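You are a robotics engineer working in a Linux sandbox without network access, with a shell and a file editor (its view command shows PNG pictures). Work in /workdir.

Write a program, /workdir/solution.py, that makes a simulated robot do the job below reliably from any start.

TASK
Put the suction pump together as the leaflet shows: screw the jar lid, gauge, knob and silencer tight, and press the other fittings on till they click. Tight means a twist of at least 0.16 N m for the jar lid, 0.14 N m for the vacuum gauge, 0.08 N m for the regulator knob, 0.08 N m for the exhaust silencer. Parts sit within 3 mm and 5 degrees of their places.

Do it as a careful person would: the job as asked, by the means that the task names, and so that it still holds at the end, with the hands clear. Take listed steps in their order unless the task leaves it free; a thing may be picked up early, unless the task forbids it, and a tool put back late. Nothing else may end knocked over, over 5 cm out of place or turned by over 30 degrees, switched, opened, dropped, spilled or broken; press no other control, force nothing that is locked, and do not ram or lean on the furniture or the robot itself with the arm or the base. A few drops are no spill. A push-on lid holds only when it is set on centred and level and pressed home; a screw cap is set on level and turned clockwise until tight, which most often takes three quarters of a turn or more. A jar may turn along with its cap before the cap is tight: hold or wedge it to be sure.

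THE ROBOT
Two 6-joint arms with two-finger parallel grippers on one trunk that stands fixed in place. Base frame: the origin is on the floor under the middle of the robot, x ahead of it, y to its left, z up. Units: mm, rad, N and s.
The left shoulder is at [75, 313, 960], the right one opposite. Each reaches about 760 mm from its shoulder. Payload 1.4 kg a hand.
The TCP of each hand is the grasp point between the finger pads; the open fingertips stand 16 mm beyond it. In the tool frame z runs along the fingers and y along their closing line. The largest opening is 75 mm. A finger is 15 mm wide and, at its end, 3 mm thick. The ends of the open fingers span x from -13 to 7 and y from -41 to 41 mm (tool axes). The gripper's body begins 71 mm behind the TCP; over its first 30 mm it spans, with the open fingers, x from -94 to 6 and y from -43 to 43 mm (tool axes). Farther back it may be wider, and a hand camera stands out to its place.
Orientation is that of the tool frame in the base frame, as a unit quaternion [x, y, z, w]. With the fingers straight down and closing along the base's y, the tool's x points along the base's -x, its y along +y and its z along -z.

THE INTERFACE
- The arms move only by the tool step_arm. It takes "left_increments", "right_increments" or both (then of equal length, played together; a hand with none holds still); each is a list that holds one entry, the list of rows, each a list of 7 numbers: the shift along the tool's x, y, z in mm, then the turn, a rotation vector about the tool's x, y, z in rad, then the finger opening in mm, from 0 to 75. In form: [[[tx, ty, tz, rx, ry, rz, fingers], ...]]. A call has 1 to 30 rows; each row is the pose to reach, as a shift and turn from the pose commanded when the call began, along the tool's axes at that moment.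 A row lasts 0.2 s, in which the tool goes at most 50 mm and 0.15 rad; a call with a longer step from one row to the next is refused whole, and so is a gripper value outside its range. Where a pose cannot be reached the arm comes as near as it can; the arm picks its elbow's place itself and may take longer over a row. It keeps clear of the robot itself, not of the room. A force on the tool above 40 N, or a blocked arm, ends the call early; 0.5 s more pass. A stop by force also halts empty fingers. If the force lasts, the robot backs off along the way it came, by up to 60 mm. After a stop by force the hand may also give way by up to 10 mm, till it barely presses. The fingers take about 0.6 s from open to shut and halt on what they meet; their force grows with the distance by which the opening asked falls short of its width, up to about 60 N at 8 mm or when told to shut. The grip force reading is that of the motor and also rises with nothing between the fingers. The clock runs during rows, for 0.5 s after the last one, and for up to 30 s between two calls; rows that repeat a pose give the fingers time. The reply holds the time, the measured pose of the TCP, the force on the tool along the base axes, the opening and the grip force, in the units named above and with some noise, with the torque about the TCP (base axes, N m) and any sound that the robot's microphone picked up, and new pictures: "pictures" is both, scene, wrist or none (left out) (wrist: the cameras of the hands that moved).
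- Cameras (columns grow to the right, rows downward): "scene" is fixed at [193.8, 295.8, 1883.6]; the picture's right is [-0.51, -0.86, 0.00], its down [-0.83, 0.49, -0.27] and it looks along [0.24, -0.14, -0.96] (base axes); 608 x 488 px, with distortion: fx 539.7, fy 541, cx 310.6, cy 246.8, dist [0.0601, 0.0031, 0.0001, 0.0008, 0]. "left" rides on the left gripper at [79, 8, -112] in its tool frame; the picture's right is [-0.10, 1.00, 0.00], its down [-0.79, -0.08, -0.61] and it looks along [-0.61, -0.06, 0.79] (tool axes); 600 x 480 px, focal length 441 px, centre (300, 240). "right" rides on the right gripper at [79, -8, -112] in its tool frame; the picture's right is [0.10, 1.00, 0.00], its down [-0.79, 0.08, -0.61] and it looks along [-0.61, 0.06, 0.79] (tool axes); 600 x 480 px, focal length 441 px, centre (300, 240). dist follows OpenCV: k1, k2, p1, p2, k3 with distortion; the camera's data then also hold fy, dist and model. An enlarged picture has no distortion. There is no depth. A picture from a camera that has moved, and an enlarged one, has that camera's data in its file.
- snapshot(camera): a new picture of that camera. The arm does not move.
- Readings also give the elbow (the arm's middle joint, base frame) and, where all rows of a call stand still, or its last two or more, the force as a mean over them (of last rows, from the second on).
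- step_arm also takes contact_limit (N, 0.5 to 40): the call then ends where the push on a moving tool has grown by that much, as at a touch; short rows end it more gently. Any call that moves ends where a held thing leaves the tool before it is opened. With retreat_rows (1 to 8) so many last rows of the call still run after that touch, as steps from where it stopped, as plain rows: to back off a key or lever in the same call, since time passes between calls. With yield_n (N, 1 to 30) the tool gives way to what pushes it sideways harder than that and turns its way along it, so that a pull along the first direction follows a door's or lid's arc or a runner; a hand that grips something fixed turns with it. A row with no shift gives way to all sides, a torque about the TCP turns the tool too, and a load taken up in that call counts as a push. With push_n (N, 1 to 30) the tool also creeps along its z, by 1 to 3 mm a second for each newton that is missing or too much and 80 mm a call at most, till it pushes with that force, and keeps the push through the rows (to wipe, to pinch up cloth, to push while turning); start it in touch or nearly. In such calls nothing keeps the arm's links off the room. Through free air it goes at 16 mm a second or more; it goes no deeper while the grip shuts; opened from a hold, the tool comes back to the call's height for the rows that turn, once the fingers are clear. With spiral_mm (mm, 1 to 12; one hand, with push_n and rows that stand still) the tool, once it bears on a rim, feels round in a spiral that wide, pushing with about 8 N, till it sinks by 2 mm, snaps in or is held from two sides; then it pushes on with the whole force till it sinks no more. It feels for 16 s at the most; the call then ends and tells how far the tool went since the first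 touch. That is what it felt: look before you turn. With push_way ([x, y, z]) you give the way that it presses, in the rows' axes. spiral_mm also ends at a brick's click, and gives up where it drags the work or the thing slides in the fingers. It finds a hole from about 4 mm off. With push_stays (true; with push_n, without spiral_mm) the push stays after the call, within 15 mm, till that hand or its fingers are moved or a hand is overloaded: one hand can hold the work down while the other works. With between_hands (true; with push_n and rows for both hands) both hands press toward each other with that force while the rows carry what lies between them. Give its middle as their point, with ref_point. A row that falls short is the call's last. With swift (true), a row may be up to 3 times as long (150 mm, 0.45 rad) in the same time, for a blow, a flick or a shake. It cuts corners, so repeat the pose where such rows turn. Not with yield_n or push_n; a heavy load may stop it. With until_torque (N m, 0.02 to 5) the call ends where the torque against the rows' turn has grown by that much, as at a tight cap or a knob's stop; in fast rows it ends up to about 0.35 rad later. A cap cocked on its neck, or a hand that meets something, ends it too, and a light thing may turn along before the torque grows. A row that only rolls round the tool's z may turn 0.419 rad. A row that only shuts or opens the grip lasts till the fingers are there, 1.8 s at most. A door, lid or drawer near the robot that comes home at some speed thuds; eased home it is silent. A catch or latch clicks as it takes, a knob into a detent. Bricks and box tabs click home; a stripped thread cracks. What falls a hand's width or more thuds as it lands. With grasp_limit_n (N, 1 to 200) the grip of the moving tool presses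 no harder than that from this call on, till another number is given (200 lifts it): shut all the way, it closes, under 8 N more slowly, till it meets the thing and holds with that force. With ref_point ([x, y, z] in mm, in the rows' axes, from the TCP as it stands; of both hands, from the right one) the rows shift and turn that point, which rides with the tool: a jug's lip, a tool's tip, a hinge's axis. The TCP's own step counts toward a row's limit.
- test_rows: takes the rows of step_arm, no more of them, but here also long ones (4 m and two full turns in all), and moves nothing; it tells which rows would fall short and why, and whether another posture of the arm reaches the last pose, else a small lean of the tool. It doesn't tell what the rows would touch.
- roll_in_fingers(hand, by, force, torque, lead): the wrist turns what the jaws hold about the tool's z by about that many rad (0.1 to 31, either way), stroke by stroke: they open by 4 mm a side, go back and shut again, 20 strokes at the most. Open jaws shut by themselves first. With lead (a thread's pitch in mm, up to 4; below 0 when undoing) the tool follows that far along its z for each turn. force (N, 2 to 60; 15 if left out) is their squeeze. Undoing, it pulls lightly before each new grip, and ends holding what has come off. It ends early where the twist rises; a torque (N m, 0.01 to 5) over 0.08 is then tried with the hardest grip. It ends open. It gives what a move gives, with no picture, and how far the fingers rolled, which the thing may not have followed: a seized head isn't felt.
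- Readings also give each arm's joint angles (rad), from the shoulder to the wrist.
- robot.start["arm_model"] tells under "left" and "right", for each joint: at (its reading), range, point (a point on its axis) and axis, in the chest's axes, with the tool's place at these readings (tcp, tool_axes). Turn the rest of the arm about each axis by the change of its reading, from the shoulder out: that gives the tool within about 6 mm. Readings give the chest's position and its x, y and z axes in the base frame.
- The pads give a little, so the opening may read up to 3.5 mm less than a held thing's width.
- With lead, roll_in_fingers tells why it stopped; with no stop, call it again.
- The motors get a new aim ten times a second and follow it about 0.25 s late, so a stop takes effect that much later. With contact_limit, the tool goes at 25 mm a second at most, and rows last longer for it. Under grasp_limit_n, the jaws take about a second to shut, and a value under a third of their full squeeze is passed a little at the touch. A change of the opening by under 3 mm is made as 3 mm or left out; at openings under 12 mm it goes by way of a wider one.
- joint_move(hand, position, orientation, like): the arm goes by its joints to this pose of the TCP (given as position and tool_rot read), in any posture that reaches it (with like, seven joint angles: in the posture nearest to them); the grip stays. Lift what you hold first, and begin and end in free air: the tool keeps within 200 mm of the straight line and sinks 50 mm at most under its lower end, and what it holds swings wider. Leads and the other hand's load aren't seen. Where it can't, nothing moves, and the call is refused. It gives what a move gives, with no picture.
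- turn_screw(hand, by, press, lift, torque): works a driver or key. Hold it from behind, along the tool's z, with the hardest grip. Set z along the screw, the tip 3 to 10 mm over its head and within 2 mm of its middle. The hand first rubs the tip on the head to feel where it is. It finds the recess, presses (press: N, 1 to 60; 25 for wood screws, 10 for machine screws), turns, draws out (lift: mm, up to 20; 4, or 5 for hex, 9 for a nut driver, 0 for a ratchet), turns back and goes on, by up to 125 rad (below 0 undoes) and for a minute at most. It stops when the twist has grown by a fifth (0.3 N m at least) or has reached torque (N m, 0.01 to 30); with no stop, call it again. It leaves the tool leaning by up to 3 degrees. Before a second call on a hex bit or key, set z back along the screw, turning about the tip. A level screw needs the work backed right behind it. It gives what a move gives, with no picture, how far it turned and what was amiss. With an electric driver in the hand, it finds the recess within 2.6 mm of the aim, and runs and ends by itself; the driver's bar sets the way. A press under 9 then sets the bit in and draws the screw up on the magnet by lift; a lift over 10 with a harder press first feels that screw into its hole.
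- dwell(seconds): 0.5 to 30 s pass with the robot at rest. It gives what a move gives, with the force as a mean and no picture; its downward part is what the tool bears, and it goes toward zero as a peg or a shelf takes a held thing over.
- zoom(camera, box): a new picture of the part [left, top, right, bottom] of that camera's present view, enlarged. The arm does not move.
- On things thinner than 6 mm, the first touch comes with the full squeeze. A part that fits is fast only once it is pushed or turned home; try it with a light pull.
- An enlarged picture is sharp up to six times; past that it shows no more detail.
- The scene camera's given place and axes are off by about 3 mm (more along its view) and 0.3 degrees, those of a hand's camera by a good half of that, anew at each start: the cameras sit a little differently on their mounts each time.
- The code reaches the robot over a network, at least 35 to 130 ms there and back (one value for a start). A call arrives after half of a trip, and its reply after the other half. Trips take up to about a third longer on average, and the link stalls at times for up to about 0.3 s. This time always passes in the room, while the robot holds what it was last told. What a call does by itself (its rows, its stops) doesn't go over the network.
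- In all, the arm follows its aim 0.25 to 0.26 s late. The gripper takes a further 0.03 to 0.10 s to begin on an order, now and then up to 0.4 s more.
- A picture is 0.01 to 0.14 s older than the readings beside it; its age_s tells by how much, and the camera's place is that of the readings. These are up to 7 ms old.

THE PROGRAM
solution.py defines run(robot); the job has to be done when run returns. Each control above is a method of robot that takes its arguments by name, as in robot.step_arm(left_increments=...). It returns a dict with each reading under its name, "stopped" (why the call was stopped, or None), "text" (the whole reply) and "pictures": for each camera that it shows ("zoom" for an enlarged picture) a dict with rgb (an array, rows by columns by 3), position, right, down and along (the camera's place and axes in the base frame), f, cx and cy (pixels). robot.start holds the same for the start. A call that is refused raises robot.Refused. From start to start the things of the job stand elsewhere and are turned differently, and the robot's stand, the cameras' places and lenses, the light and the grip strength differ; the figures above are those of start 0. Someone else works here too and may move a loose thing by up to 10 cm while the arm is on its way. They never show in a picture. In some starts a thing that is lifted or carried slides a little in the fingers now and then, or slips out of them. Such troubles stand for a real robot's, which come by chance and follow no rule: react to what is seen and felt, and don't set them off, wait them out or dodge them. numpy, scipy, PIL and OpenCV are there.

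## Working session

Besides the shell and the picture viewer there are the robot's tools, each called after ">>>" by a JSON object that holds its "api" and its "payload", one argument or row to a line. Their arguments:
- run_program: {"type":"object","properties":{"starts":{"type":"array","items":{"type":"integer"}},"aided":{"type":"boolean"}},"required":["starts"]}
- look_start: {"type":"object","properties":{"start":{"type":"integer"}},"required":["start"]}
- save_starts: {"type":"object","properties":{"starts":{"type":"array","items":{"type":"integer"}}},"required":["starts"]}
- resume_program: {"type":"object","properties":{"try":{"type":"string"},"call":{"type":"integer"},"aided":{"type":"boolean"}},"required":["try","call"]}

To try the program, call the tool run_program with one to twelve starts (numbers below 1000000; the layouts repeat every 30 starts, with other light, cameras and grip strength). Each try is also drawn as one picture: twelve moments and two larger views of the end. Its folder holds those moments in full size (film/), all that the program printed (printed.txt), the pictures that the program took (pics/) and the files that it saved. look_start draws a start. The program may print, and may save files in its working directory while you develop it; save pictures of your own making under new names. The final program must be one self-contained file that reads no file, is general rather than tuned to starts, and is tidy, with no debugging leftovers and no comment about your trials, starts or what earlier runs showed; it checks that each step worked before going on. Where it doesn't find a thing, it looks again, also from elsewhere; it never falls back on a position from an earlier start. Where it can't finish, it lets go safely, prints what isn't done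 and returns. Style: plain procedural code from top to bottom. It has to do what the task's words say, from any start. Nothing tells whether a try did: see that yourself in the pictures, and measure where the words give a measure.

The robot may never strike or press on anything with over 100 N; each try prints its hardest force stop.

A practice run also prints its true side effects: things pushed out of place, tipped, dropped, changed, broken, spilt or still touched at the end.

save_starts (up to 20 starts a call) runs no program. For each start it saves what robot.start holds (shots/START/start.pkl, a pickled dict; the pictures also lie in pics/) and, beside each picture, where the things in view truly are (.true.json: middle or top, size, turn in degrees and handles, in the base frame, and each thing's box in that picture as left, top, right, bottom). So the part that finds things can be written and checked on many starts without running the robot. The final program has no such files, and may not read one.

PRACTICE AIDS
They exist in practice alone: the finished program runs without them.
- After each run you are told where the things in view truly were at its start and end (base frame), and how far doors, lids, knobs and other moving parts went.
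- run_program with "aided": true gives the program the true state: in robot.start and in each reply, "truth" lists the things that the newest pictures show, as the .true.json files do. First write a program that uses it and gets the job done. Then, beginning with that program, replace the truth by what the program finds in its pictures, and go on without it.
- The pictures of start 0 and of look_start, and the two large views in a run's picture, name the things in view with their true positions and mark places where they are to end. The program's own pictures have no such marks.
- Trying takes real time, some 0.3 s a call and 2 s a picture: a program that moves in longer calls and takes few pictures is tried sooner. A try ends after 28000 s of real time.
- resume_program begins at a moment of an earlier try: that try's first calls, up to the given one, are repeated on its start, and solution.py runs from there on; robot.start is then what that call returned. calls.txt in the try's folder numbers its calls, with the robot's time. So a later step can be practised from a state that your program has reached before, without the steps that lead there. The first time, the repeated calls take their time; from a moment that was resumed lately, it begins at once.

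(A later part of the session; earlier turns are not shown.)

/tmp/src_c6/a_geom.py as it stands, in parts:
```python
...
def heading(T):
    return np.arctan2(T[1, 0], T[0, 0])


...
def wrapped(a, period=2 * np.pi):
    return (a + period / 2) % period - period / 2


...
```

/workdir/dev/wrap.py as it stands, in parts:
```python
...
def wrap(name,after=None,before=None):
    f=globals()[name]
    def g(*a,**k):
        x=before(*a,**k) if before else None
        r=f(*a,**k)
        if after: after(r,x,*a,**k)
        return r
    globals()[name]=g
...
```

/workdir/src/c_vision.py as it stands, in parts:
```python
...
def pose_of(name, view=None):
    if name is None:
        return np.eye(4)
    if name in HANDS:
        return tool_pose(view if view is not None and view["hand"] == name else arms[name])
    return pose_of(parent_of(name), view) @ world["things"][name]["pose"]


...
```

>>> {"api": "run_program", "payload": {
  "starts": [34,41],
  "aided": true
}}

```text
start 34: the program ran to its end; ended at 1482 s after 684 calls; force stops 0; side effects: none; picture: runs/035_start34/film.png
truly, at the start (base frame, mm): pump unit middle [524.0, -1.0, 799.0], turned -12.0 degrees; collection jar middle [594.0, 403.0, 794.0], turned -99.0 degrees; float ball middle [474.0, 255.0, 753.0], turned -99.0 degrees; jar gasket middle [488.0, 339.0, 756.0], turned -99.0 degrees; wand holster middle [595.0, 296.0, 786.0], turned -11.0 degrees; suction wand middle [553.0, -385.0, 813.0], turned -90.0 degrees; jar lid middle [496.0, 419.0, 764.0], turned -99.0 degrees; patient elbow middle [383.0, 296.0, 757.0], turned -99.0 degrees; bacteria filter middle [458.0, -215.0, 768.0], turned -90.0 degrees; link pipe middle [355.0, -230.0, 752.0], turned -31.0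 degrees; vacuum gauge middle [495.0, -306.0, 759.0], turned 158.0 degrees; regulator knob middle [333.0, -390.0, 758.0], turned 81.0 degrees; exhaust silencer middle [414.0, -408.0, 757.0], turned 84.0 degrees; carrying handle middle [577.0, -336.0, 766.0], turned -67.0 degrees; fittings tray middle [453.0, -300.0, 762.0], turned -90.0 degrees; jar tray middle [493.0, 338.0, 752.0], turned -99.0 degrees
truly, at the end (base frame, mm): pump unit middle [524.0, -1.0, 799.0], turned -12.0 degrees; collection jar middle [438.0, 17.0, 810.0], turned -102.0 degrees; float cage middle [438.0, 18.0, 848.0], turned 144.0 degrees; wand holster middle [426.0, 76.0, 802.0], turned -98.0 degrees; suction wand middle [426.0, 75.0, 833.0], turned -42.0 degrees; jar lid middle [438.0, 17.0, 870.0], turned 33.0 degrees; patient elbow middle [452.0, -5.0, 889.0], turned 34.0 degrees; bacteria filter middle [519.0, 0.0, 867.0], turned -29.0 degrees; link pipe middle [479.0, 8.0, 900.0], turned -12.0 degrees; vacuum gauge middle [615.0, -64.0, 858.0], turned 175.0 degrees; regulator knob middle [550.0, -58.0, 857.0], turned 158.0 degrees; exhaust silencer middle [635.0, -1.0, 863.0], turned -136.0 degrees; carrying handle middle [581.0, 48.0, 877.0], turned 168.0 degrees; fittings tray middle [452.0, -300.0, 762.0], turned -90.0 degrees; jar tray middle [493.0, 338.0, 752.0], turned -99.0 degrees

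start 41: the program ran to its end; ended at 1452 s after 630 calls; force stops 0; side effects: none; picture: runs/035_start41/film.png
truly, at the start (base frame, mm): pump unit middle [346.0, 140.0, 799.0], turned -90.0 degrees; collection jar middle [485.0, 534.0, 794.0], turned -91.0 degrees; float cage middle [584.0, 394.0, 764.0], turned 103.0 degrees; float ball middle [388.0, 370.0, 753.0], turned -91.0 degrees; jar gasket middle [389.0, 455.0, 756.0], turned -91.0 degrees; wand holster middle [584.0, 568.0, 783.0], turned -152.0 degrees; suction wand middle [549.0, -235.0, 813.0], turned -89.0 degrees; jar lid middle [385.0, 535.0, 764.0], turned -91.0 degrees; patient elbow middle [292.0, 396.0, 757.0], turned -91.0 degrees; link pipe middle [380.0, -163.0, 752.0], turned -71.0 degrees; vacuum gauge middle [457.0, -202.0, 759.0], turned 120.0 degrees; regulator knob middle [311.0, -100.0, 758.0], turned 74.0 degrees; exhaust silencer middle [526.0, -161.0, 757.0], turned -153.0 degrees; carrying handle middle [523.0, -62.0, 752.0], turned -4.0 degrees; jar tray middle [394.0, 455.0, 752.0], turned -91.0 degrees; fittings tray middle [447.0, -152.0, 762.0], turned -89.0 degrees
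truly, at the end (base frame, mm): pump unit middle [346.0, 140.0, 799.0], turned -90.0 degrees; collection jar middle [346.0, 227.0, 810.0], turned -90.0 degrees; wand holster middle [401.0, 251.0, 802.0], turned 88.0 degrees; suction wand middle [401.0, 250.0, 833.0], turned -74.0 degrees; jar lid middle [346.0, 227.0, 870.0], turned 44.0 degrees; patient elbow middle [364.0, 208.0, 889.0], turned 42.0 degrees; bacteria filter middle [346.0, 145.0, 867.0], turned -15.0 degrees; link pipe middle [346.0, 186.0, 900.0], turned -90.0 degrees; vacuum gauge middle [303.0, 38.0, 858.0], turned 116.0 degrees; carrying handle middle [406.0, 94.0, 877.0], turned 90.0 degrees; jar tray middle [393.0, 455.0, 752.0], turned -91.0 degrees
```

```bash
cd /workdir && python dev/s.py 035
```

```text
## 035_start34 178 #80 survey [] [('handle', [2.0, 1.0, -2.0, -6.0, -0.0])]
178s #80 jar: l0/20 L#89 in5 19N seat 0.52 d[ 0 -1 0] tilt 0/0
244s #104 cage: l0/30 L#113 in-1 seat 0.56 d[ 0 -1 0] tilt 0/0
280s #125 ball: l0/0 L#140 in2
324s #150 gasket: l0/10 L#155 in1 20N 28N seat 0.60 d[ 0 -2 1] tilt 0/0
373s #176 lid: l0/10 !the lid doesn't show where it was! {True 4 d[1 1 0] tilt 0/0 [570, 395, 764] 0} l0/20 L#195 in4 st:l/10/180 T545 T553 seat 0.67 d[0 0 0] tilt 0/0
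506s #229 silencer: r3/110(hand over) R#239 L#248 in4 st:l/48/60 T707 T712 seat 0.57 d[0 1 1] tilt 0/0
684s #323 knob: r0/30 R#332 in9 st:r/30/105 T2151 T2154 seat 0.47 d[1 0 1] tilt 0/0
952s #442 gauge: r0/40 R#447 in3 st:r/48/90 T726 T731 seat 0.43 d[0 1 1] tilt 0/0
1084s #505 elbow: l2/-11 L#512 in8 20N <snap> 25N seat 0.71 d[ 0 -2 0] tilt 0/1
1134s #530 filter: r0/30 R#537 in8 20N <snap> 25N seat 0.53 d[0 1 0] tilt 0/1
1183s #555 holster: l0/30 L#564 in-1 seat 0.64 d[ 0 -1 0] tilt 0/0
1227s #577 pipe: r3/-90(hand over) R#583 L#596 in1 20N <snap> 25N seat 0.72 d[ 0 0 -2] tilt 0/1
1315s #614 wand: r0/30 R#620 in-2 seat 0.70 d[0 0 0] tilt 0/0
1359s #634 handle: r2/-70(hand over) !something is in the hand's way! r1/-70(hand over) !the handle doesn't show where it was! {True 4 d[ 0 0 -1] tilt 88/90 [592, -340, 765] 90} r1/-70(hand over) R#655 L#665 in12 <snap> 20N seat 0.53 d[ 0 0 -1] tilt 0/0
The pump is assembled.
1482 #684 end; real 2329 in calls 2062
## 035_start41 162 #80 survey [] []
162s #80 jar: l0/10 L#86 in2 19N seat 0.54 d[0 0 0] tilt 0/0
218s #100 cage: l0/20 !the cage doesn't show where it was! {True 4 d[ 2 -1 0] tilt 71/71 [641, 469, 759] 71} l0/-33 L#115 in0 seat 0.68 d[-1 0 0] tilt 0/0
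286s #130 ball: l0/0 L#141 in-3
325s #150 gasket: l0/0 L#156 in2 20N 28N seat 0.55 d[-1 0 1] tilt 0/0
368s #175 lid: l0/10 L#182 in4 st:l/0/180 T540 T544 seat 0.68 d[-1 1 0] tilt 0/0
460s #217 silencer: r3/90(hand over) R#226 L#235 in3 st:l/0/180 T721 T725 seat 0.66 d[1 0 1] tilt 0/0
603s #278 knob: l0/10 L#285 in9 st:l/0/180 T2166 T2169 seat 0.58 d[0 0 1] tilt 0/0
822s #357 gauge: r0/10 R#365 <stopped in row 6 (right hand): the held thing left the tool;> !the right arm was stopped in row 6 (right hand): the held thing left the tool; the commanded ! SEARCH#368 {True 4 d[-1 -1 0] tilt 180/180 [380, -61, 759] 180} r2/180(hand over) R#381 L#392 in3 st:r/0/180 T722 T724 seat 0.74 d[1 0 1] tilt 0/0
1023s #433 elbow: l2/0 L#441 in9 20N <snap> 25N seat 0.70 d[0 1 0] tilt 0/2
1073s #458 filter: l0/20 !the filter doesn't show where it was! {True 4 d[ 1 -1 1] tilt 44/44 [428, -47, 764] 44} l0/10 L#480 in10 20N <snap> 25N seat 0.40 d[0 0 0] tilt 0/0
1163s #496 holster: l0/40 L#503 in-1 seat 0.64 d[-1 0 0] tilt 0/0
1203s #518 pipe: r3/-90(hand over) R#524 L#536 in6 20N <snap> 25N seat 0.69 d[ 0 0 -1] tilt 0/0
1273s #551 wand: r1/-50(hand over) R#557 L#566 in2 seat 0.49 d[-1 2 0] tilt 0/0
1343s #582 handle: r2/-70(hand over) !the handle doesn't show where it was! {True 4 d[ 0 -2 1] tilt 87/88 [520, -58, 752] 88} l1/110(hand over) L#603 R#613 in2 <snap> 20N seat 0.55 d[ 0 1 -1] tilt 0/0
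The pump is assembled.
1452 #630 end; real 2286 in calls 1975
```

View /workdir/runs/035_start34/film.png

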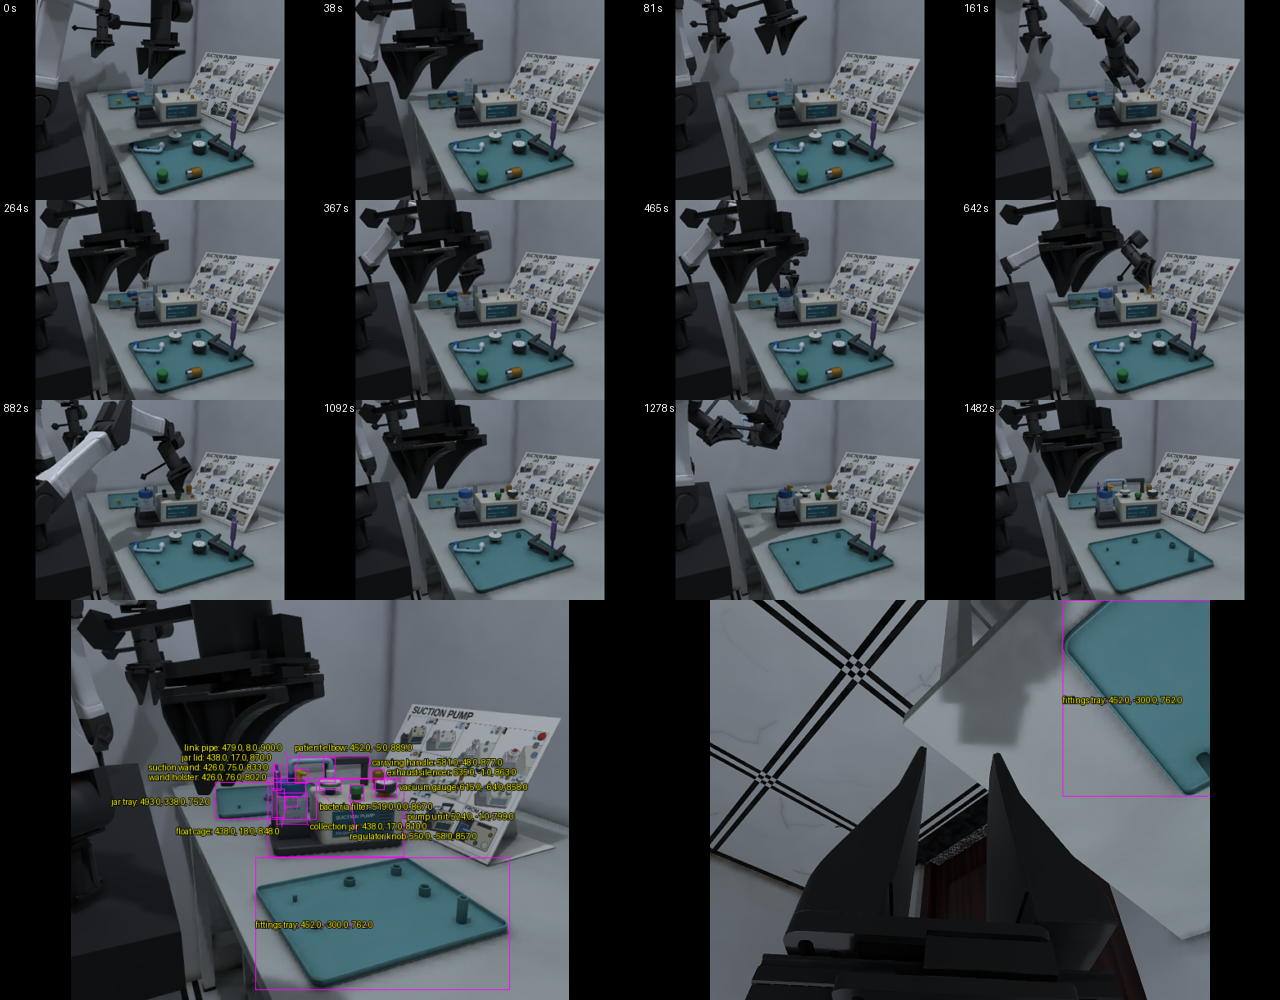

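```bash
cd /workdir && ls v | head -50; ls runs/035_start34 | grep -v cp_; grep -n "jar" runs/035_start34/o.txt | head; sed -n 1,22p runs/035_start34/o.txt | cut -c1-150
```

```text
a.png
b.png
calls.txt
film
film.png
find_186.pkl
find_648.pkl
log.pkl
looks.pkl
o.txt
pics
printed.txt
solution.py
2: 178 #80 == jar None
7: 214 #89 == jar left
15: 244 #103 == jar pump
17:   seat jar 0.52  d[ 0 -1  0] tilt 0/0
30: 280 #124 == cage jar
83: 447 #205 == lid jar
 178 #80 survey [] [('handle', [2.0, 1.0, -2.0, -6.0, -0.0])]
 178 #80 == jar None
 178 #80 grasp left 0 20 18 None
 204 #82 look l pump 0.00/0 d[-1 -1  1] tilt 1/0 e2
 210 #87 trim [ 0.6 -1.6 -2.2] -> [ 1.  -0.   0.8] 0.5deg 4
 212 #88 took 55.8 0.46/436 d[-2  0  1] tilt 1/0
 214 #89 == jar left
 221 #91 look l pump 0.59/161 held 0.46/494 d[-1  0  1] tilt 4/0 e3
 224 #93 look l pump 0.65/168 held 0.48/492 d[-2  0  1] tilt 0/4 e1
 227 #95 trim [1.8 1.8 1. ] -> [ 0.2 -0.5 -0. ] 0.8deg 2
 236 #98 lead_in True [ 1.4 -0.3  5.2] F [-3.  2.  0.]
 237 #99 bear 11 [ 0.4 -0.5  4. ] 0.4deg F [-1. -0.  6.]
 239 #100 bear 19 [-1.1  0.7 -1.4] 0.2deg F [-2. -2. 16.]
 240 #101 bear 0 [-0.6  0.7  0.6] 0.2deg F [ 0. -1.  5.]
 244 #103 == jar pump
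 244 #104 look l pump 0.65/384 d[ 0 -1  0] tilt 0/0 e5
   seat jar 0.52  d[ 0 -1  0] tilt 0/0
 244 #104 == cage None
 244 #104 grasp left 0 30 23 None
 249 #106 look l pump 0.42/398 d[ 0 -1  0] tilt 0/0 e2
 256 #111 trim [ 0.4  0.3 -2.5] -> [-2.   0.6 -1.9] 0.9deg 4
 258 #112 took 22.6 0.52/280 d[1 0 0] tilt 0/0
```

```bash
cd /workdir && for d in runs/0[23]*; do [ -f $d/o.txt ] && echo "$d $(grep -h 'Not fitted\|assembled' $d/o.txt | cut -c1-80) $(tail -1 $d/o.txt | cut -c1-12)"; done | grep 'fitted\|assembled'; df -h /workdir | tail -1; du -sh runs; awk 'length>130' src/*.py | wc -l; awk 'length>120' src/*.py | wc -l
```

```text
runs/026_start7 Not fitted: cage, ball, gasket, gauge, holster, wand, handle 4150 #2533 e
runs/026_start8 Not fitted: cage, ball, gasket, lid, silencer, knob, gauge, elbow, filter, holst 1428 #936 en
runs/030_start0 The pump is assembled. 1624 #867 en
runs/030_start3 Not fitted: holster, pipe, wand 2001 #1063 e
runs/035_start34 The pump is assembled. 1482 #684 en
runs/035_start41 The pump is assembled. 1452 #630 en
/dev/vda        252G  6.2G   75G   8% /
4.3G	runs
10
83
```

```bash
cd /workdir && cat > dev/mk.sh <<'EOF'
# mk.sh dev|final|inline [extra code]
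cd /workdir
parts() { cat $(ls src/*.py | LC_ALL=C sort | sed 's/b2_colours/TMP/;s/b_shapes/b2_colours/;s/TMP/b_shapes/'); }
if [ "$1" = final ]; then parts > solution.py
elif [ "$1" = inline ]; then (parts; grep -v '^for _f in' dev/h.py; cat dev/wrap.py; printf "$2\n") > solution.py
else printf "exec(open('/workdir/dev/h.py').read());exec(open('/workdir/dev/wrap.py').read())\n$2\n" > solution.py; fi
EOF
bash dev/mk.sh inline && python -c "import solution"
```

```text
(no output)
```

>>> {"api": "run_program", "payload": {
  "starts": [33,37],
  "aided": true
}}

```text
start 33: the program ran to its end; ended at 1322 s after 601 calls; force stops 0; side effects: none; picture: runs/036_start33/film.png
truly, at the start (base frame, mm): pump unit middle [513.0, 153.0, 799.0], turned -150.0 degrees; collection jar middle [520.0, 437.0, 794.0], turned -99.0 degrees; float cage middle [641.0, 378.0, 764.0], turned 146.0 degrees; float ball middle [441.0, 360.0, 753.0], turned -87.0 degrees; jar gasket middle [436.0, 444.0, 756.0], turned -87.0 degrees; wand holster middle [624.0, 527.0, 783.0], turned 62.0 degrees; suction wand middle [584.0, -230.0, 813.0], turned -87.0 degrees; jar lid middle [426.0, 524.0, 764.0], turned -87.0 degrees; patient elbow middle [343.0, 379.0, 757.0], turned -87.0 degrees; bacteria filter middle [576.0, -104.0, 767.0], turned -139.0 degrees; link pipe middle [390.0, -260.0, 752.0], turned 2.0 degrees; vacuum gauge middle [483.0, -135.0, 759.0], turned -123.0 degrees; regulator knob middle [348.0, -207.0, 758.0], turned 94.0 degrees; exhaust silencer middle [419.0, -73.0, 756.0], turned 55.0 degrees; carrying handle middle [507.0, -228.0, 752.0], turned 166.0 degrees; jar tray middle [441.0, 445.0, 752.0], turned -87.0 degrees
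truly, at the end (base frame, mm): pump unit middle [462.0, 177.0, 799.0], turned -147.0 degrees; collection jar middle [535.0, 226.0, 810.0], turned -57.0 degrees; float cage middle [536.0, 226.0, 848.0], turned 134.0 degrees; wand holster middle [585.0, 194.0, 802.0], turned -8.0 degrees; suction wand middle [585.0, 193.0, 833.0], turned -36.0 degrees; jar lid middle [535.0, 226.0, 870.0], turned 47.0 degrees; patient elbow middle [554.0, 208.0, 889.0], turned 41.0 degrees; bacteria filter middle [466.0, 180.0, 867.0], turned -61.0 degrees; link pipe middle [501.0, 202.0, 900.0], turned -147.0 degrees; vacuum gauge middle [354.0, 156.0, 858.0], turned -73.0 degrees; regulator knob middle [403.0, 198.0, 857.0], turned 142.0 degrees; exhaust silencer middle [385.0, 98.0, 863.0], turned -56.0 degrees; carrying handle middle [457.0, 102.0, 877.0], turned 34.0 degrees; jar tray middle [440.0, 445.0, 752.0], turned -87.0 degrees

start 37: the program ran to its end; ended at 1613 s after 827 calls; force stops 0; side effects: none; picture: runs/036_start37/film.png
truly, at the start (base frame, mm): pump unit middle [382.0, 15.0, 799.0], turned 172.0 degrees; collection jar middle [479.0, 422.0, 794.0], turned -65.0 degrees; float cage middle [568.0, 438.0, 764.0], turned -167.0 degrees; float ball middle [407.0, 254.0, 753.0], turned -88.0 degrees; jar gasket middle [403.0, 338.0, 756.0], turned -88.0 degrees; wand holster middle [534.0, 323.0, 786.0], turned 34.0 degrees; suction wand middle [509.0, -342.0, 813.0], turned -92.0 degrees; jar lid middle [395.0, 418.0, 764.0], turned -88.0 degrees; patient elbow middle [309.0, 274.0, 757.0], turned -88.0 degrees; bacteria filter middle [451.0, -156.0, 767.0], turned -139.0 degrees; link pipe middle [263.0, -246.0, 766.0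], turned -60.0 degrees; vacuum gauge middle [441.0, -311.0, 759.0], turned -92.0 degrees; regulator knob middle [330.0, -326.0, 758.0], turned -52.0 degrees; exhaust silencer middle [368.0, -188.0, 757.0], turned 16.0 degrees; carrying handle middle [545.0, -185.0, 775.0], turned 35.0 degrees; jar tray middle [408.0, 339.0, 752.0], turned -88.0 degrees
truly, at the end (base frame, mm): pump unit middle [382.0, 14.0, 799.0], turned 173.0 degrees; collection jar middle [469.0, 3.0, 810.0], turned -97.0 degrees; wand holster middle [486.0, -53.0, 802.0], turned 129.0 degrees; suction wand middle [486.0, -54.0, 833.0], turned -68.0 degrees; jar lid middle [469.0, 3.0, 870.0], turned 19.0 degrees; patient elbow middle [384.0, 146.0, 753.0], turned -48.0 degrees; bacteria filter middle [387.0, 14.0, 867.0], turned -113.0 degrees; link pipe middle [428.0, 8.0, 900.0], turned 173.0 degrees; vacuum gauge middle [286.0, 69.0, 858.0], turned -99.0 degrees; regulator knob middle [350.0, 69.0, 857.0], turned 13.0 degrees; exhaust silencer middle [271.0, 4.0, 863.0], turned -130.0 degrees; carrying handle middle [329.0, -39.0, 877.0], turned -7.0 degrees; jar tray middle [408.0, 338.0, 752.0], turned -87.0 degrees; fittings tray middle [412.0, -253.0, 762.0], turned -92.0 degrees
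```

```bash
cd /workdir && python dev/s.py 036
```

```text
## 036_start33 172 #81 survey [] [] <towed [472. 177. 802.] [462.0, 177.0, 799.0]>
222s #99 jar: l0/20 L#107 in8 19N seat 0.43 d[ 1 -1 0] tilt 0/0
265s #122 cage: l0/30 L#131 in-0 seat 0.55 d[-1 -1 0] tilt 0/0
300s #145 ball: l0/0 L#153 in-0
336s #166 gasket: l0/20 L#172 in6 20N 28N seat 0.64 d[-1 -1 1] tilt 0/0
383s #192 lid: l0/20 L#197 in5 st:l/30/135 T544 T552 seat 0.56 d[ 0 -1 0] tilt 0/0
477s #234 silencer: r0/-50 R#240 in1 st:l/0/180 T729 T733 seat 0.69 d[-1 0 1] tilt 0/0
596s #283 knob: l0/30 L#291 in9 st:l/0/180 T2163 T2165 seat 0.58 d[0 0 1] tilt 0/0
822s #362 gauge: r0/30 R#369 in3 st:l/0/180 T721 T725 seat 0.68 d[0 1 1] tilt 0/0
941s #412 elbow: l0/10(set down) L#419 l0/30 L#431 in8 20N <snap> 25N seat 0.75 d[ 0 -2 0] tilt 0/2
1013s #447 filter: l0/48 L#453 in9 20N <snap> 25N seat 0.56 d[0 0 0] tilt 0/1
1049s #467 holster: l3/40(set down) L#476 l1/30 L#489 in2 seat 0.00 NO d[ 0 -1 0] tilt 0/0 seat 0.76 d[ 0 -1 0] tilt 0/0
1133s #512 pipe: r3/-90(hand over) R#518 L#527 in4 20N <snap> 25N seat 0.67 d[-1 0 -1] tilt 0/0
1203s #544 wand: r0/75 R#553 in3 seat 0.83 d[0 0 0] tilt 0/4
1247s #568 handle: r3/90(hand over) R#574 L#585 in7 <snap> seat 0.60 d[ 0 0 -1] tilt 0/0
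The pump is assembled.
1322 #601 end; real 1972 in calls 1785
## 036_start37 170 #80 survey [] []
170s #80 jar: l0/20 L#86 in1 seat 0.40 d[0 0 0] tilt 0/0
217s #101 cage: l0/20 L#110 in-1 seat 0.58 d[0 0 0] tilt 0/0
257s #125 ball: l0/0 L#134 in2
298s #146 gasket: l0/20 L#151 in6 20N 28N seat 0.66 d[0 0 1] tilt 0/0
346s #172 lid: l0/20 L#177 in16 st:l/30/150 T564 T574 seat 0.56 d[-1 0 0] tilt 0/0
448s #218 silencer: r1/63 R#228 in3 st:l/0/180 T718 T722 seat 0.69 d[ 1 -1 1] tilt 0/0
566s #271 knob: r0/20 !the knob doesn't show where it was! {True 4 d[ 0 -1 -1] tilt 0/0 [375, -350, 758] 0} r0/10 R#287 in9 st:l/0/180 T2169 T2172 seat 0.57 d[ 0 -1 1] tilt 0/0
810s #362 gauge: r0/10 R#369 in3 st:l/0/180 T723 T727 seat 0.68 d[ 0 -1 1] tilt 0/0
921s #410 elbow: l0/-11 L#416 in9 20N 25N 30N 34N 38N in10 20N 25N 30N 34N 38N in10 20N 25N 30N 34N 38N in10 20N 25N 30N 34N 38N in12 20N 25N 30N 34N 38N !it doesn't go in! L#498 l0/-22 L#511 in12 20N 25N 30N 34N 38N in11 20N 25N 30N 34N 38N in12 20N 25N 30N 34N 38N in12 20N 25N 30N 34N 38N in12 20N 25N 30N 34N 38N !it doesn't go in! L#591 l0/-22 L#603 in11 20N 25N 30N 34N 38N in11 20N 25N 30N 34N 38N in12 20N 25N 30N 34N 38N in13 20N 25N 30N 34N 38N in7 20N 25N 30N 34N 38N !it doesn't go in! !ABORTED!
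1346s #686 filter: r0/10 R#692 in8 20N <snap> 25N seat 0.40 d[1 0 0] tilt 0/2
1384s #707 holster: l0/-22 L#715 in-1 seat 0.44 NO d[0 1 0] tilt 0/0 seat 0.75 d[0 1 0] tilt 0/0
1456s #741 pipe: r1/-22(hand over) <right hand out of reach, approached as far as the arm can: r> !the right arm didn't get where it was sent! r2/-22(hand over) R#752 L#763 in3 <snap> 20N seat 0.69 d[-1 0 -1] tilt 0/0
1532s #780 wand: r0/30 R#788 in-0 seat 0.66 d[0 1 0] tilt 0/3
1570s #802 handle: r0/20 R#809 in5 <snap> 20N seat 0.52 d[ 1 -1 -1] tilt 0/0
Not fitted: elbow
1612 #827 end; real 2871 in calls 2673
```

```bash
cd /workdir && cat dev/tr.py dev/lk.py; grep -n -A32 "== elbow left" runs/036_start37/o.txt | head -34 | cut -c1-130; python dev/tr.py 036_start37 elbow 414 450
```

```text
"""tr.py RUN_startK name a b: true pose of a part per call"""
exec(open('/workdir/dev/h.py').read())
M,log=pickle.load(open(glob.glob(f'/workdir/runs/{sys.argv[1]}*/log.pkl')[0],'rb'));n=sys.argv[2];by={m['n']:m['by'] for m in M}
for k in range(int(sys.argv[3]),int(sys.argv[4])+1):
    name,kw,r=log[k]
    if name!='step_arm': continue
    h='left' if 'left_increments' in kw else 'right';T={t['name']:t for t in r['truth']};t=T.get(LONG[n],{})
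    print(k,by.get(k,'')[:5],str((t.get('centre'),t.get('yaw'),t.get('tilt'),t.get('foot_top_z'))).replace('.0','').replace(',',''),np.round(r.get(h+'_mean force',r[h+'_wrist_force'])).astype(int),r[h+'_opening'])
"""lk.py RUN i j k: draw looks (call numbers); suffix c = crop round the current part"""
exec(open('/workdir/dev/h.py').read())
L=pickle.load(open(glob.glob(f'/workdir/runs/{sys.argv[1]}*/looks.pkl')[0],'rb'));ims=[]
ids=sys.argv[2:]
for i in ids:
    v,b,(w,a),n,tr=L[int(i.rstrip('cr'))];world.clear();world.update(w);arms.update(a);v['image']=v['image'].astype(np.float32)
    ims.append(crop(v,n,400,list(w['things']),1.8) if i[-1]=='c' else crop(v,n,400,[],1.8) if i[-1]=='r' else drawn(v,scale=1 if len(ids)<3 else 0.7))
if os.path.exists('/workdir/v/a.png'): os.remove('/workdir/v/a.png')
show(grid(ims,3))
171: 935 #416 == elbow left
172- 940 #418 look l pump 0.67/472 held 0.58/49 d[ 0  0 -2] tilt 1/2 e8
173- 943 #420 look l pump 0.67/516 held 0.63/48 d[ 0 -1 -1] tilt 1/1 e10
174- 948 #423 trim [2.3 0.8 7.8] -> [0.1 0.2 2.2] 1.1deg 3
175- 950 #424 lead_in True [ 0.1 -1.8  9.3] F [ 4. -2.  4.]
176- 952 #426 bear 7 [-0.3 -1.1  7. ] 0.5deg F [ 0. -0.  6.]
177- 954 #427 bear 14 [-0.4  0.1  5.4] 0.4deg F [-2.  2. 14.]
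178- 955 #428 bear 20 [-1.8  1.7  2. ] 0.6deg F [ 1. -1. 20.]
179- 957 #429 bear 25 [-2.7  2.6  0.1] 0.7deg F [-0. -0. 25.]
180- 958 #430 bear 30 [-3.4  3.6 -4.8] 1.2deg F [-0.  1. 26.]
181- 960 #431 bear 34 [-3.4  3.5 -6.1] 1.2deg F [-2.  1. 32.]
182- 961 #432 bear 38 [-3.3  3.8 -7.6] 1.4deg F [-3. -0. 34.]
183- 963 #433 bear 0 [-0.3 -1.   6.4] 0.9deg F [-2.  3.  5.]
184- 966 #435 look l pump 0.65/503 held 0.67/49 d[0 0 0] tilt 2/2 e9
185- 971 #439 trim [ 0.5  0.7 -1. ] -> [-1.6  0.1 -1.4] 0.8deg 4
186- 973 #440 lead_in True [ 1.4 -1.3  9.6] F [ 3. -3.  3.]
187- 975 #442 bear 7 [ 1.1 -0.5  7.7] 0.5deg F [-2.  0.  3.]
188- 977 #443 bear 14 [1.3 0.3 6.3] 0.3deg F [-2. -1. 13.]
189- 978 #444 bear 20 [0.5 1.  4.9] 0.1deg F [-2.  0. 19.]
190- 980 #445 bear 25 [-0.9  2.   2. ] 0.5deg F [ 1. -2. 23.]
191- 981 #446 bear 30 [-1.6  3.  -3.3] 1.0deg F [ 1.  0. 28.]
192- 982 #447 bear 34 [-1.8  3.3 -5.5] 1.0deg F [-0.  0. 32.]
193- 984 #448 bear 38 [-1.9  3.2 -7. ] 1.2deg F [-2. -0. 36.]
194- 986 #449 bear 0 [ 1.1 -1.4  7.2] 1.0deg F [-2.  2.  5.]
195- 988 #451 look l pump 0.69/467 held 0.55/54 d[ 0 -1 -1] tilt 2/3 e12
196- 993 #455 trim [-1.  -2.3  5.1] -> [-0.3 -0.9  1.6] 1.7deg 4
197- 995 #456 lead_in True [-0.6 -3.4  9.8] F [ 4. -2.  3.]
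198- 997 #458 bear 7 [-1.  -2.6  7.8] 0.4deg F [-1. -0.  6.]
199- 999 #459 bear 14 [-1.2 -1.3  5.9] 0.1deg F [-1.  2. 13.]
200-1000 #460 bear 20 [-2.  -0.3  4.2] 0.4deg F [-3.  1. 18.]
201-1002 #461 bear 25 [-2.6  1.   1.6] 0.8deg F [ 1. -0. 24.]
202-1003 #462 bear 30 [-3.8  1.8 -2.9] 1.3deg F [ 1. -0. 28.]
203-1004 #463 bear 34 [-3.9  2.1 -5.4] 1.5deg F [ 0.  0. 33.]
--
414 trim ([309 273 757] -87 0 [744 770]) [-1  0  0] 39.7
415 set_g ([309 274 757] -88 0 [744 770]) [-1  0  0] 13.6
416 glide ([312 274 803] -88 1 [790 816]) [ 0  0 -1] 13.4
417 trave ([473 -22 931] 4 2 [917 944]) [-1  1  0] 13.4
419 glide ([468 -24 901] 1 1 [888 914]) [ 6 -3  1] 13.4
421 trim ([468 -24 908] 1 0 [895 921]) [ 3 -2  1] 13.4
422 trim ([469 -23 907] 0 1 [894 921]) [ 2 -1  0] 13.4
423 trim ([470 -23 908] 0 1 [894 921]) [2 0 0] 13.4
424 glide ([470 -25 901] 0 2 [888 915]) [ 4 -2  4] 13.4
425 set_g ([470 -25 901] 0 2 [888 915]) [ 3 -2  3] 13.3
426 bear ([470 -25 901] 0 2 [888 915]) [0 0 6] 13.3
427 bear ([470 -24 901] 0 2 [888 915]) [-2  2 14] 13.3
428 bear ([470 -24 901] 0 2 [888 914]) [ 1 -1 20] 13.3
429 bear ([470 -24 901] 0 2 [888 914]) [ 0  0 25] 13.3
430 bear ([470 -24 901] 0 2 [888 914]) [ 0  1 26] 13.3
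431 bear ([470 -24 901] 0 2 [887 914]) [-2  1 32] 13.3
432 bear ([470 -24 900] 0 2 [887 914]) [-3  0 34] 13.3
433 bear ([470 -25 901] 0 2 [887 914]) [-2  3  5] 13.3
434 glide ([469 -24 909] 0 2 [896 923]) [ 1 -2  0] 13.3
436 trim ([470 -22 911] -1 1 [897 924]) [-2  1 -1] 13.3
437 trim ([472 -23 911] -1 1 [898 924]) [ 0 -1  1] 13.3
438 trim ([472 -23 911] -1 1 [898 924]) [0 0 0] 13.3
439 trim ([472 -23 911] -1 1 [898 924]) [ 3 -1  0] 13.3
440 glide ([472 -24 901] -1 1 [888 914]) [ 3 -3  3] 13.3
441 set_g ([472 -24 901] -1 1 [888 914]) [ 4 -2  3] 13.3
442 bear ([472 -24 901] -1 1 [888 914]) [-2  0  3] 13.3
443 bear ([472 -24 901] -1 1 [888 914]) [-2 -1 13] 13.3
444 bear ([472 -24 901] -1 1 [888 914]) [-2  0 19] 13.3
445 bear ([472 -24 901] -1 1 [888 914]) [ 1 -2 23] 13.3
446 bear ([472 -24 901] -1 1 [888 914]) [ 1  0 28] 13.3
447 bear ([472 -24 901] -1 1 [888 914]) [ 0  0 32] 13.3
448 bear ([472 -25 900] -1 2 [887 914]) [-2  0 36] 13.3
449 bear ([471 -25 901] -1 2 [887 914]) [-2  2  5] 13.3
450 glide ([470 -22 903] -1 3 [889 916]) [ 6 -3  1] 13.3
```

```bash
cd /workdir && grep -n -B3 -A1 "seat lid" runs/036_start37/o.txt | cut -c1-130; cat > /tmp/a.py <<'EOF'
exec(open('/workdir/dev/h.py').read())
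for run in ('035_start34','035_start41','036_start33','036_start37'):
    L=pickle.load(open(f'/workdir/runs/{run}/looks.pkl','rb'));out=[]
    for k,(v,b,(w,a),n,tr) in L.items():
        world.clear();world.update(w);arms.update(a)
        if 'lid' in w['fitted'] and k<520:
            out.append('%d:%.0f'%(k,np.degrees(wrapped(heading(pose_of('lid'))-heading(pose_of('pump'))-np.radians(tr['jar lid']['yaw']-tr['pump unit']['yaw'])))))
    print(run,*out)
EOF
python /tmp/a.py; python dev/lk.py 036_start37 218c 418c 418r
```

```text
82- 436 #209 turn True 67/150 Mz 0.02 grip 19.2
83- 444 #215 turn True 10/150 Mz 0.02 grip 20.2
84- 448 #218 look l pump 0.69/79 d[-1  0  0] tilt 0/0 e2
85:   seat lid 0.56  d[-1  0  0] tilt 0/0
86- 448 #218 == silencer None
035_start34 232:-3 241:-3 243:-2 251:-2 253:-2 265:-2 323:-2 326:-2 334:-2 336:-2 348:0 442:0 444:0 449:0 451:0 463:2 505:2 508:2 515:1 517:-0
035_start41 220:-1 228:-2 230:-2 238:-2 240:-2 252:-1 278:-1 280:-1 287:-1 289:-1 299:3 357:4 360:4 378:4 383:4 386:4 395:4 397:4 407:4 433:4 437:4 443:-1 445:1 458:0 460:0 473:-0 482:-0 484:-0 496:-0 498:-0 505:-1 507:3 518:-1
036_start33 237:-11 242:-11 244:-11 257:-11 283:-11 285:-11 293:-12 295:-14 304:-15 362:-5 365:-5 371:-13 373:-19 386:-10 412:-6 414:-6 422:-6 428:-6 433:-5 435:-4 447:-4 449:-4 455:-4 457:-4 467:-2 469:-2 478:-2 484:-2 491:-1 493:-1 504:-1 515:-2
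036_start37 221:4 230:4 232:4 245:5 271:5 274:5 284:5 289:-0 291:-6 304:-8 362:-10 365:-10 371:-10 373:-10 384:-13 410:-14 412:-14 418:-17 420:-18 435:-19 451:-20 467:-21 483:-22 501:-22 507:-22 514:-23 516:-22
```

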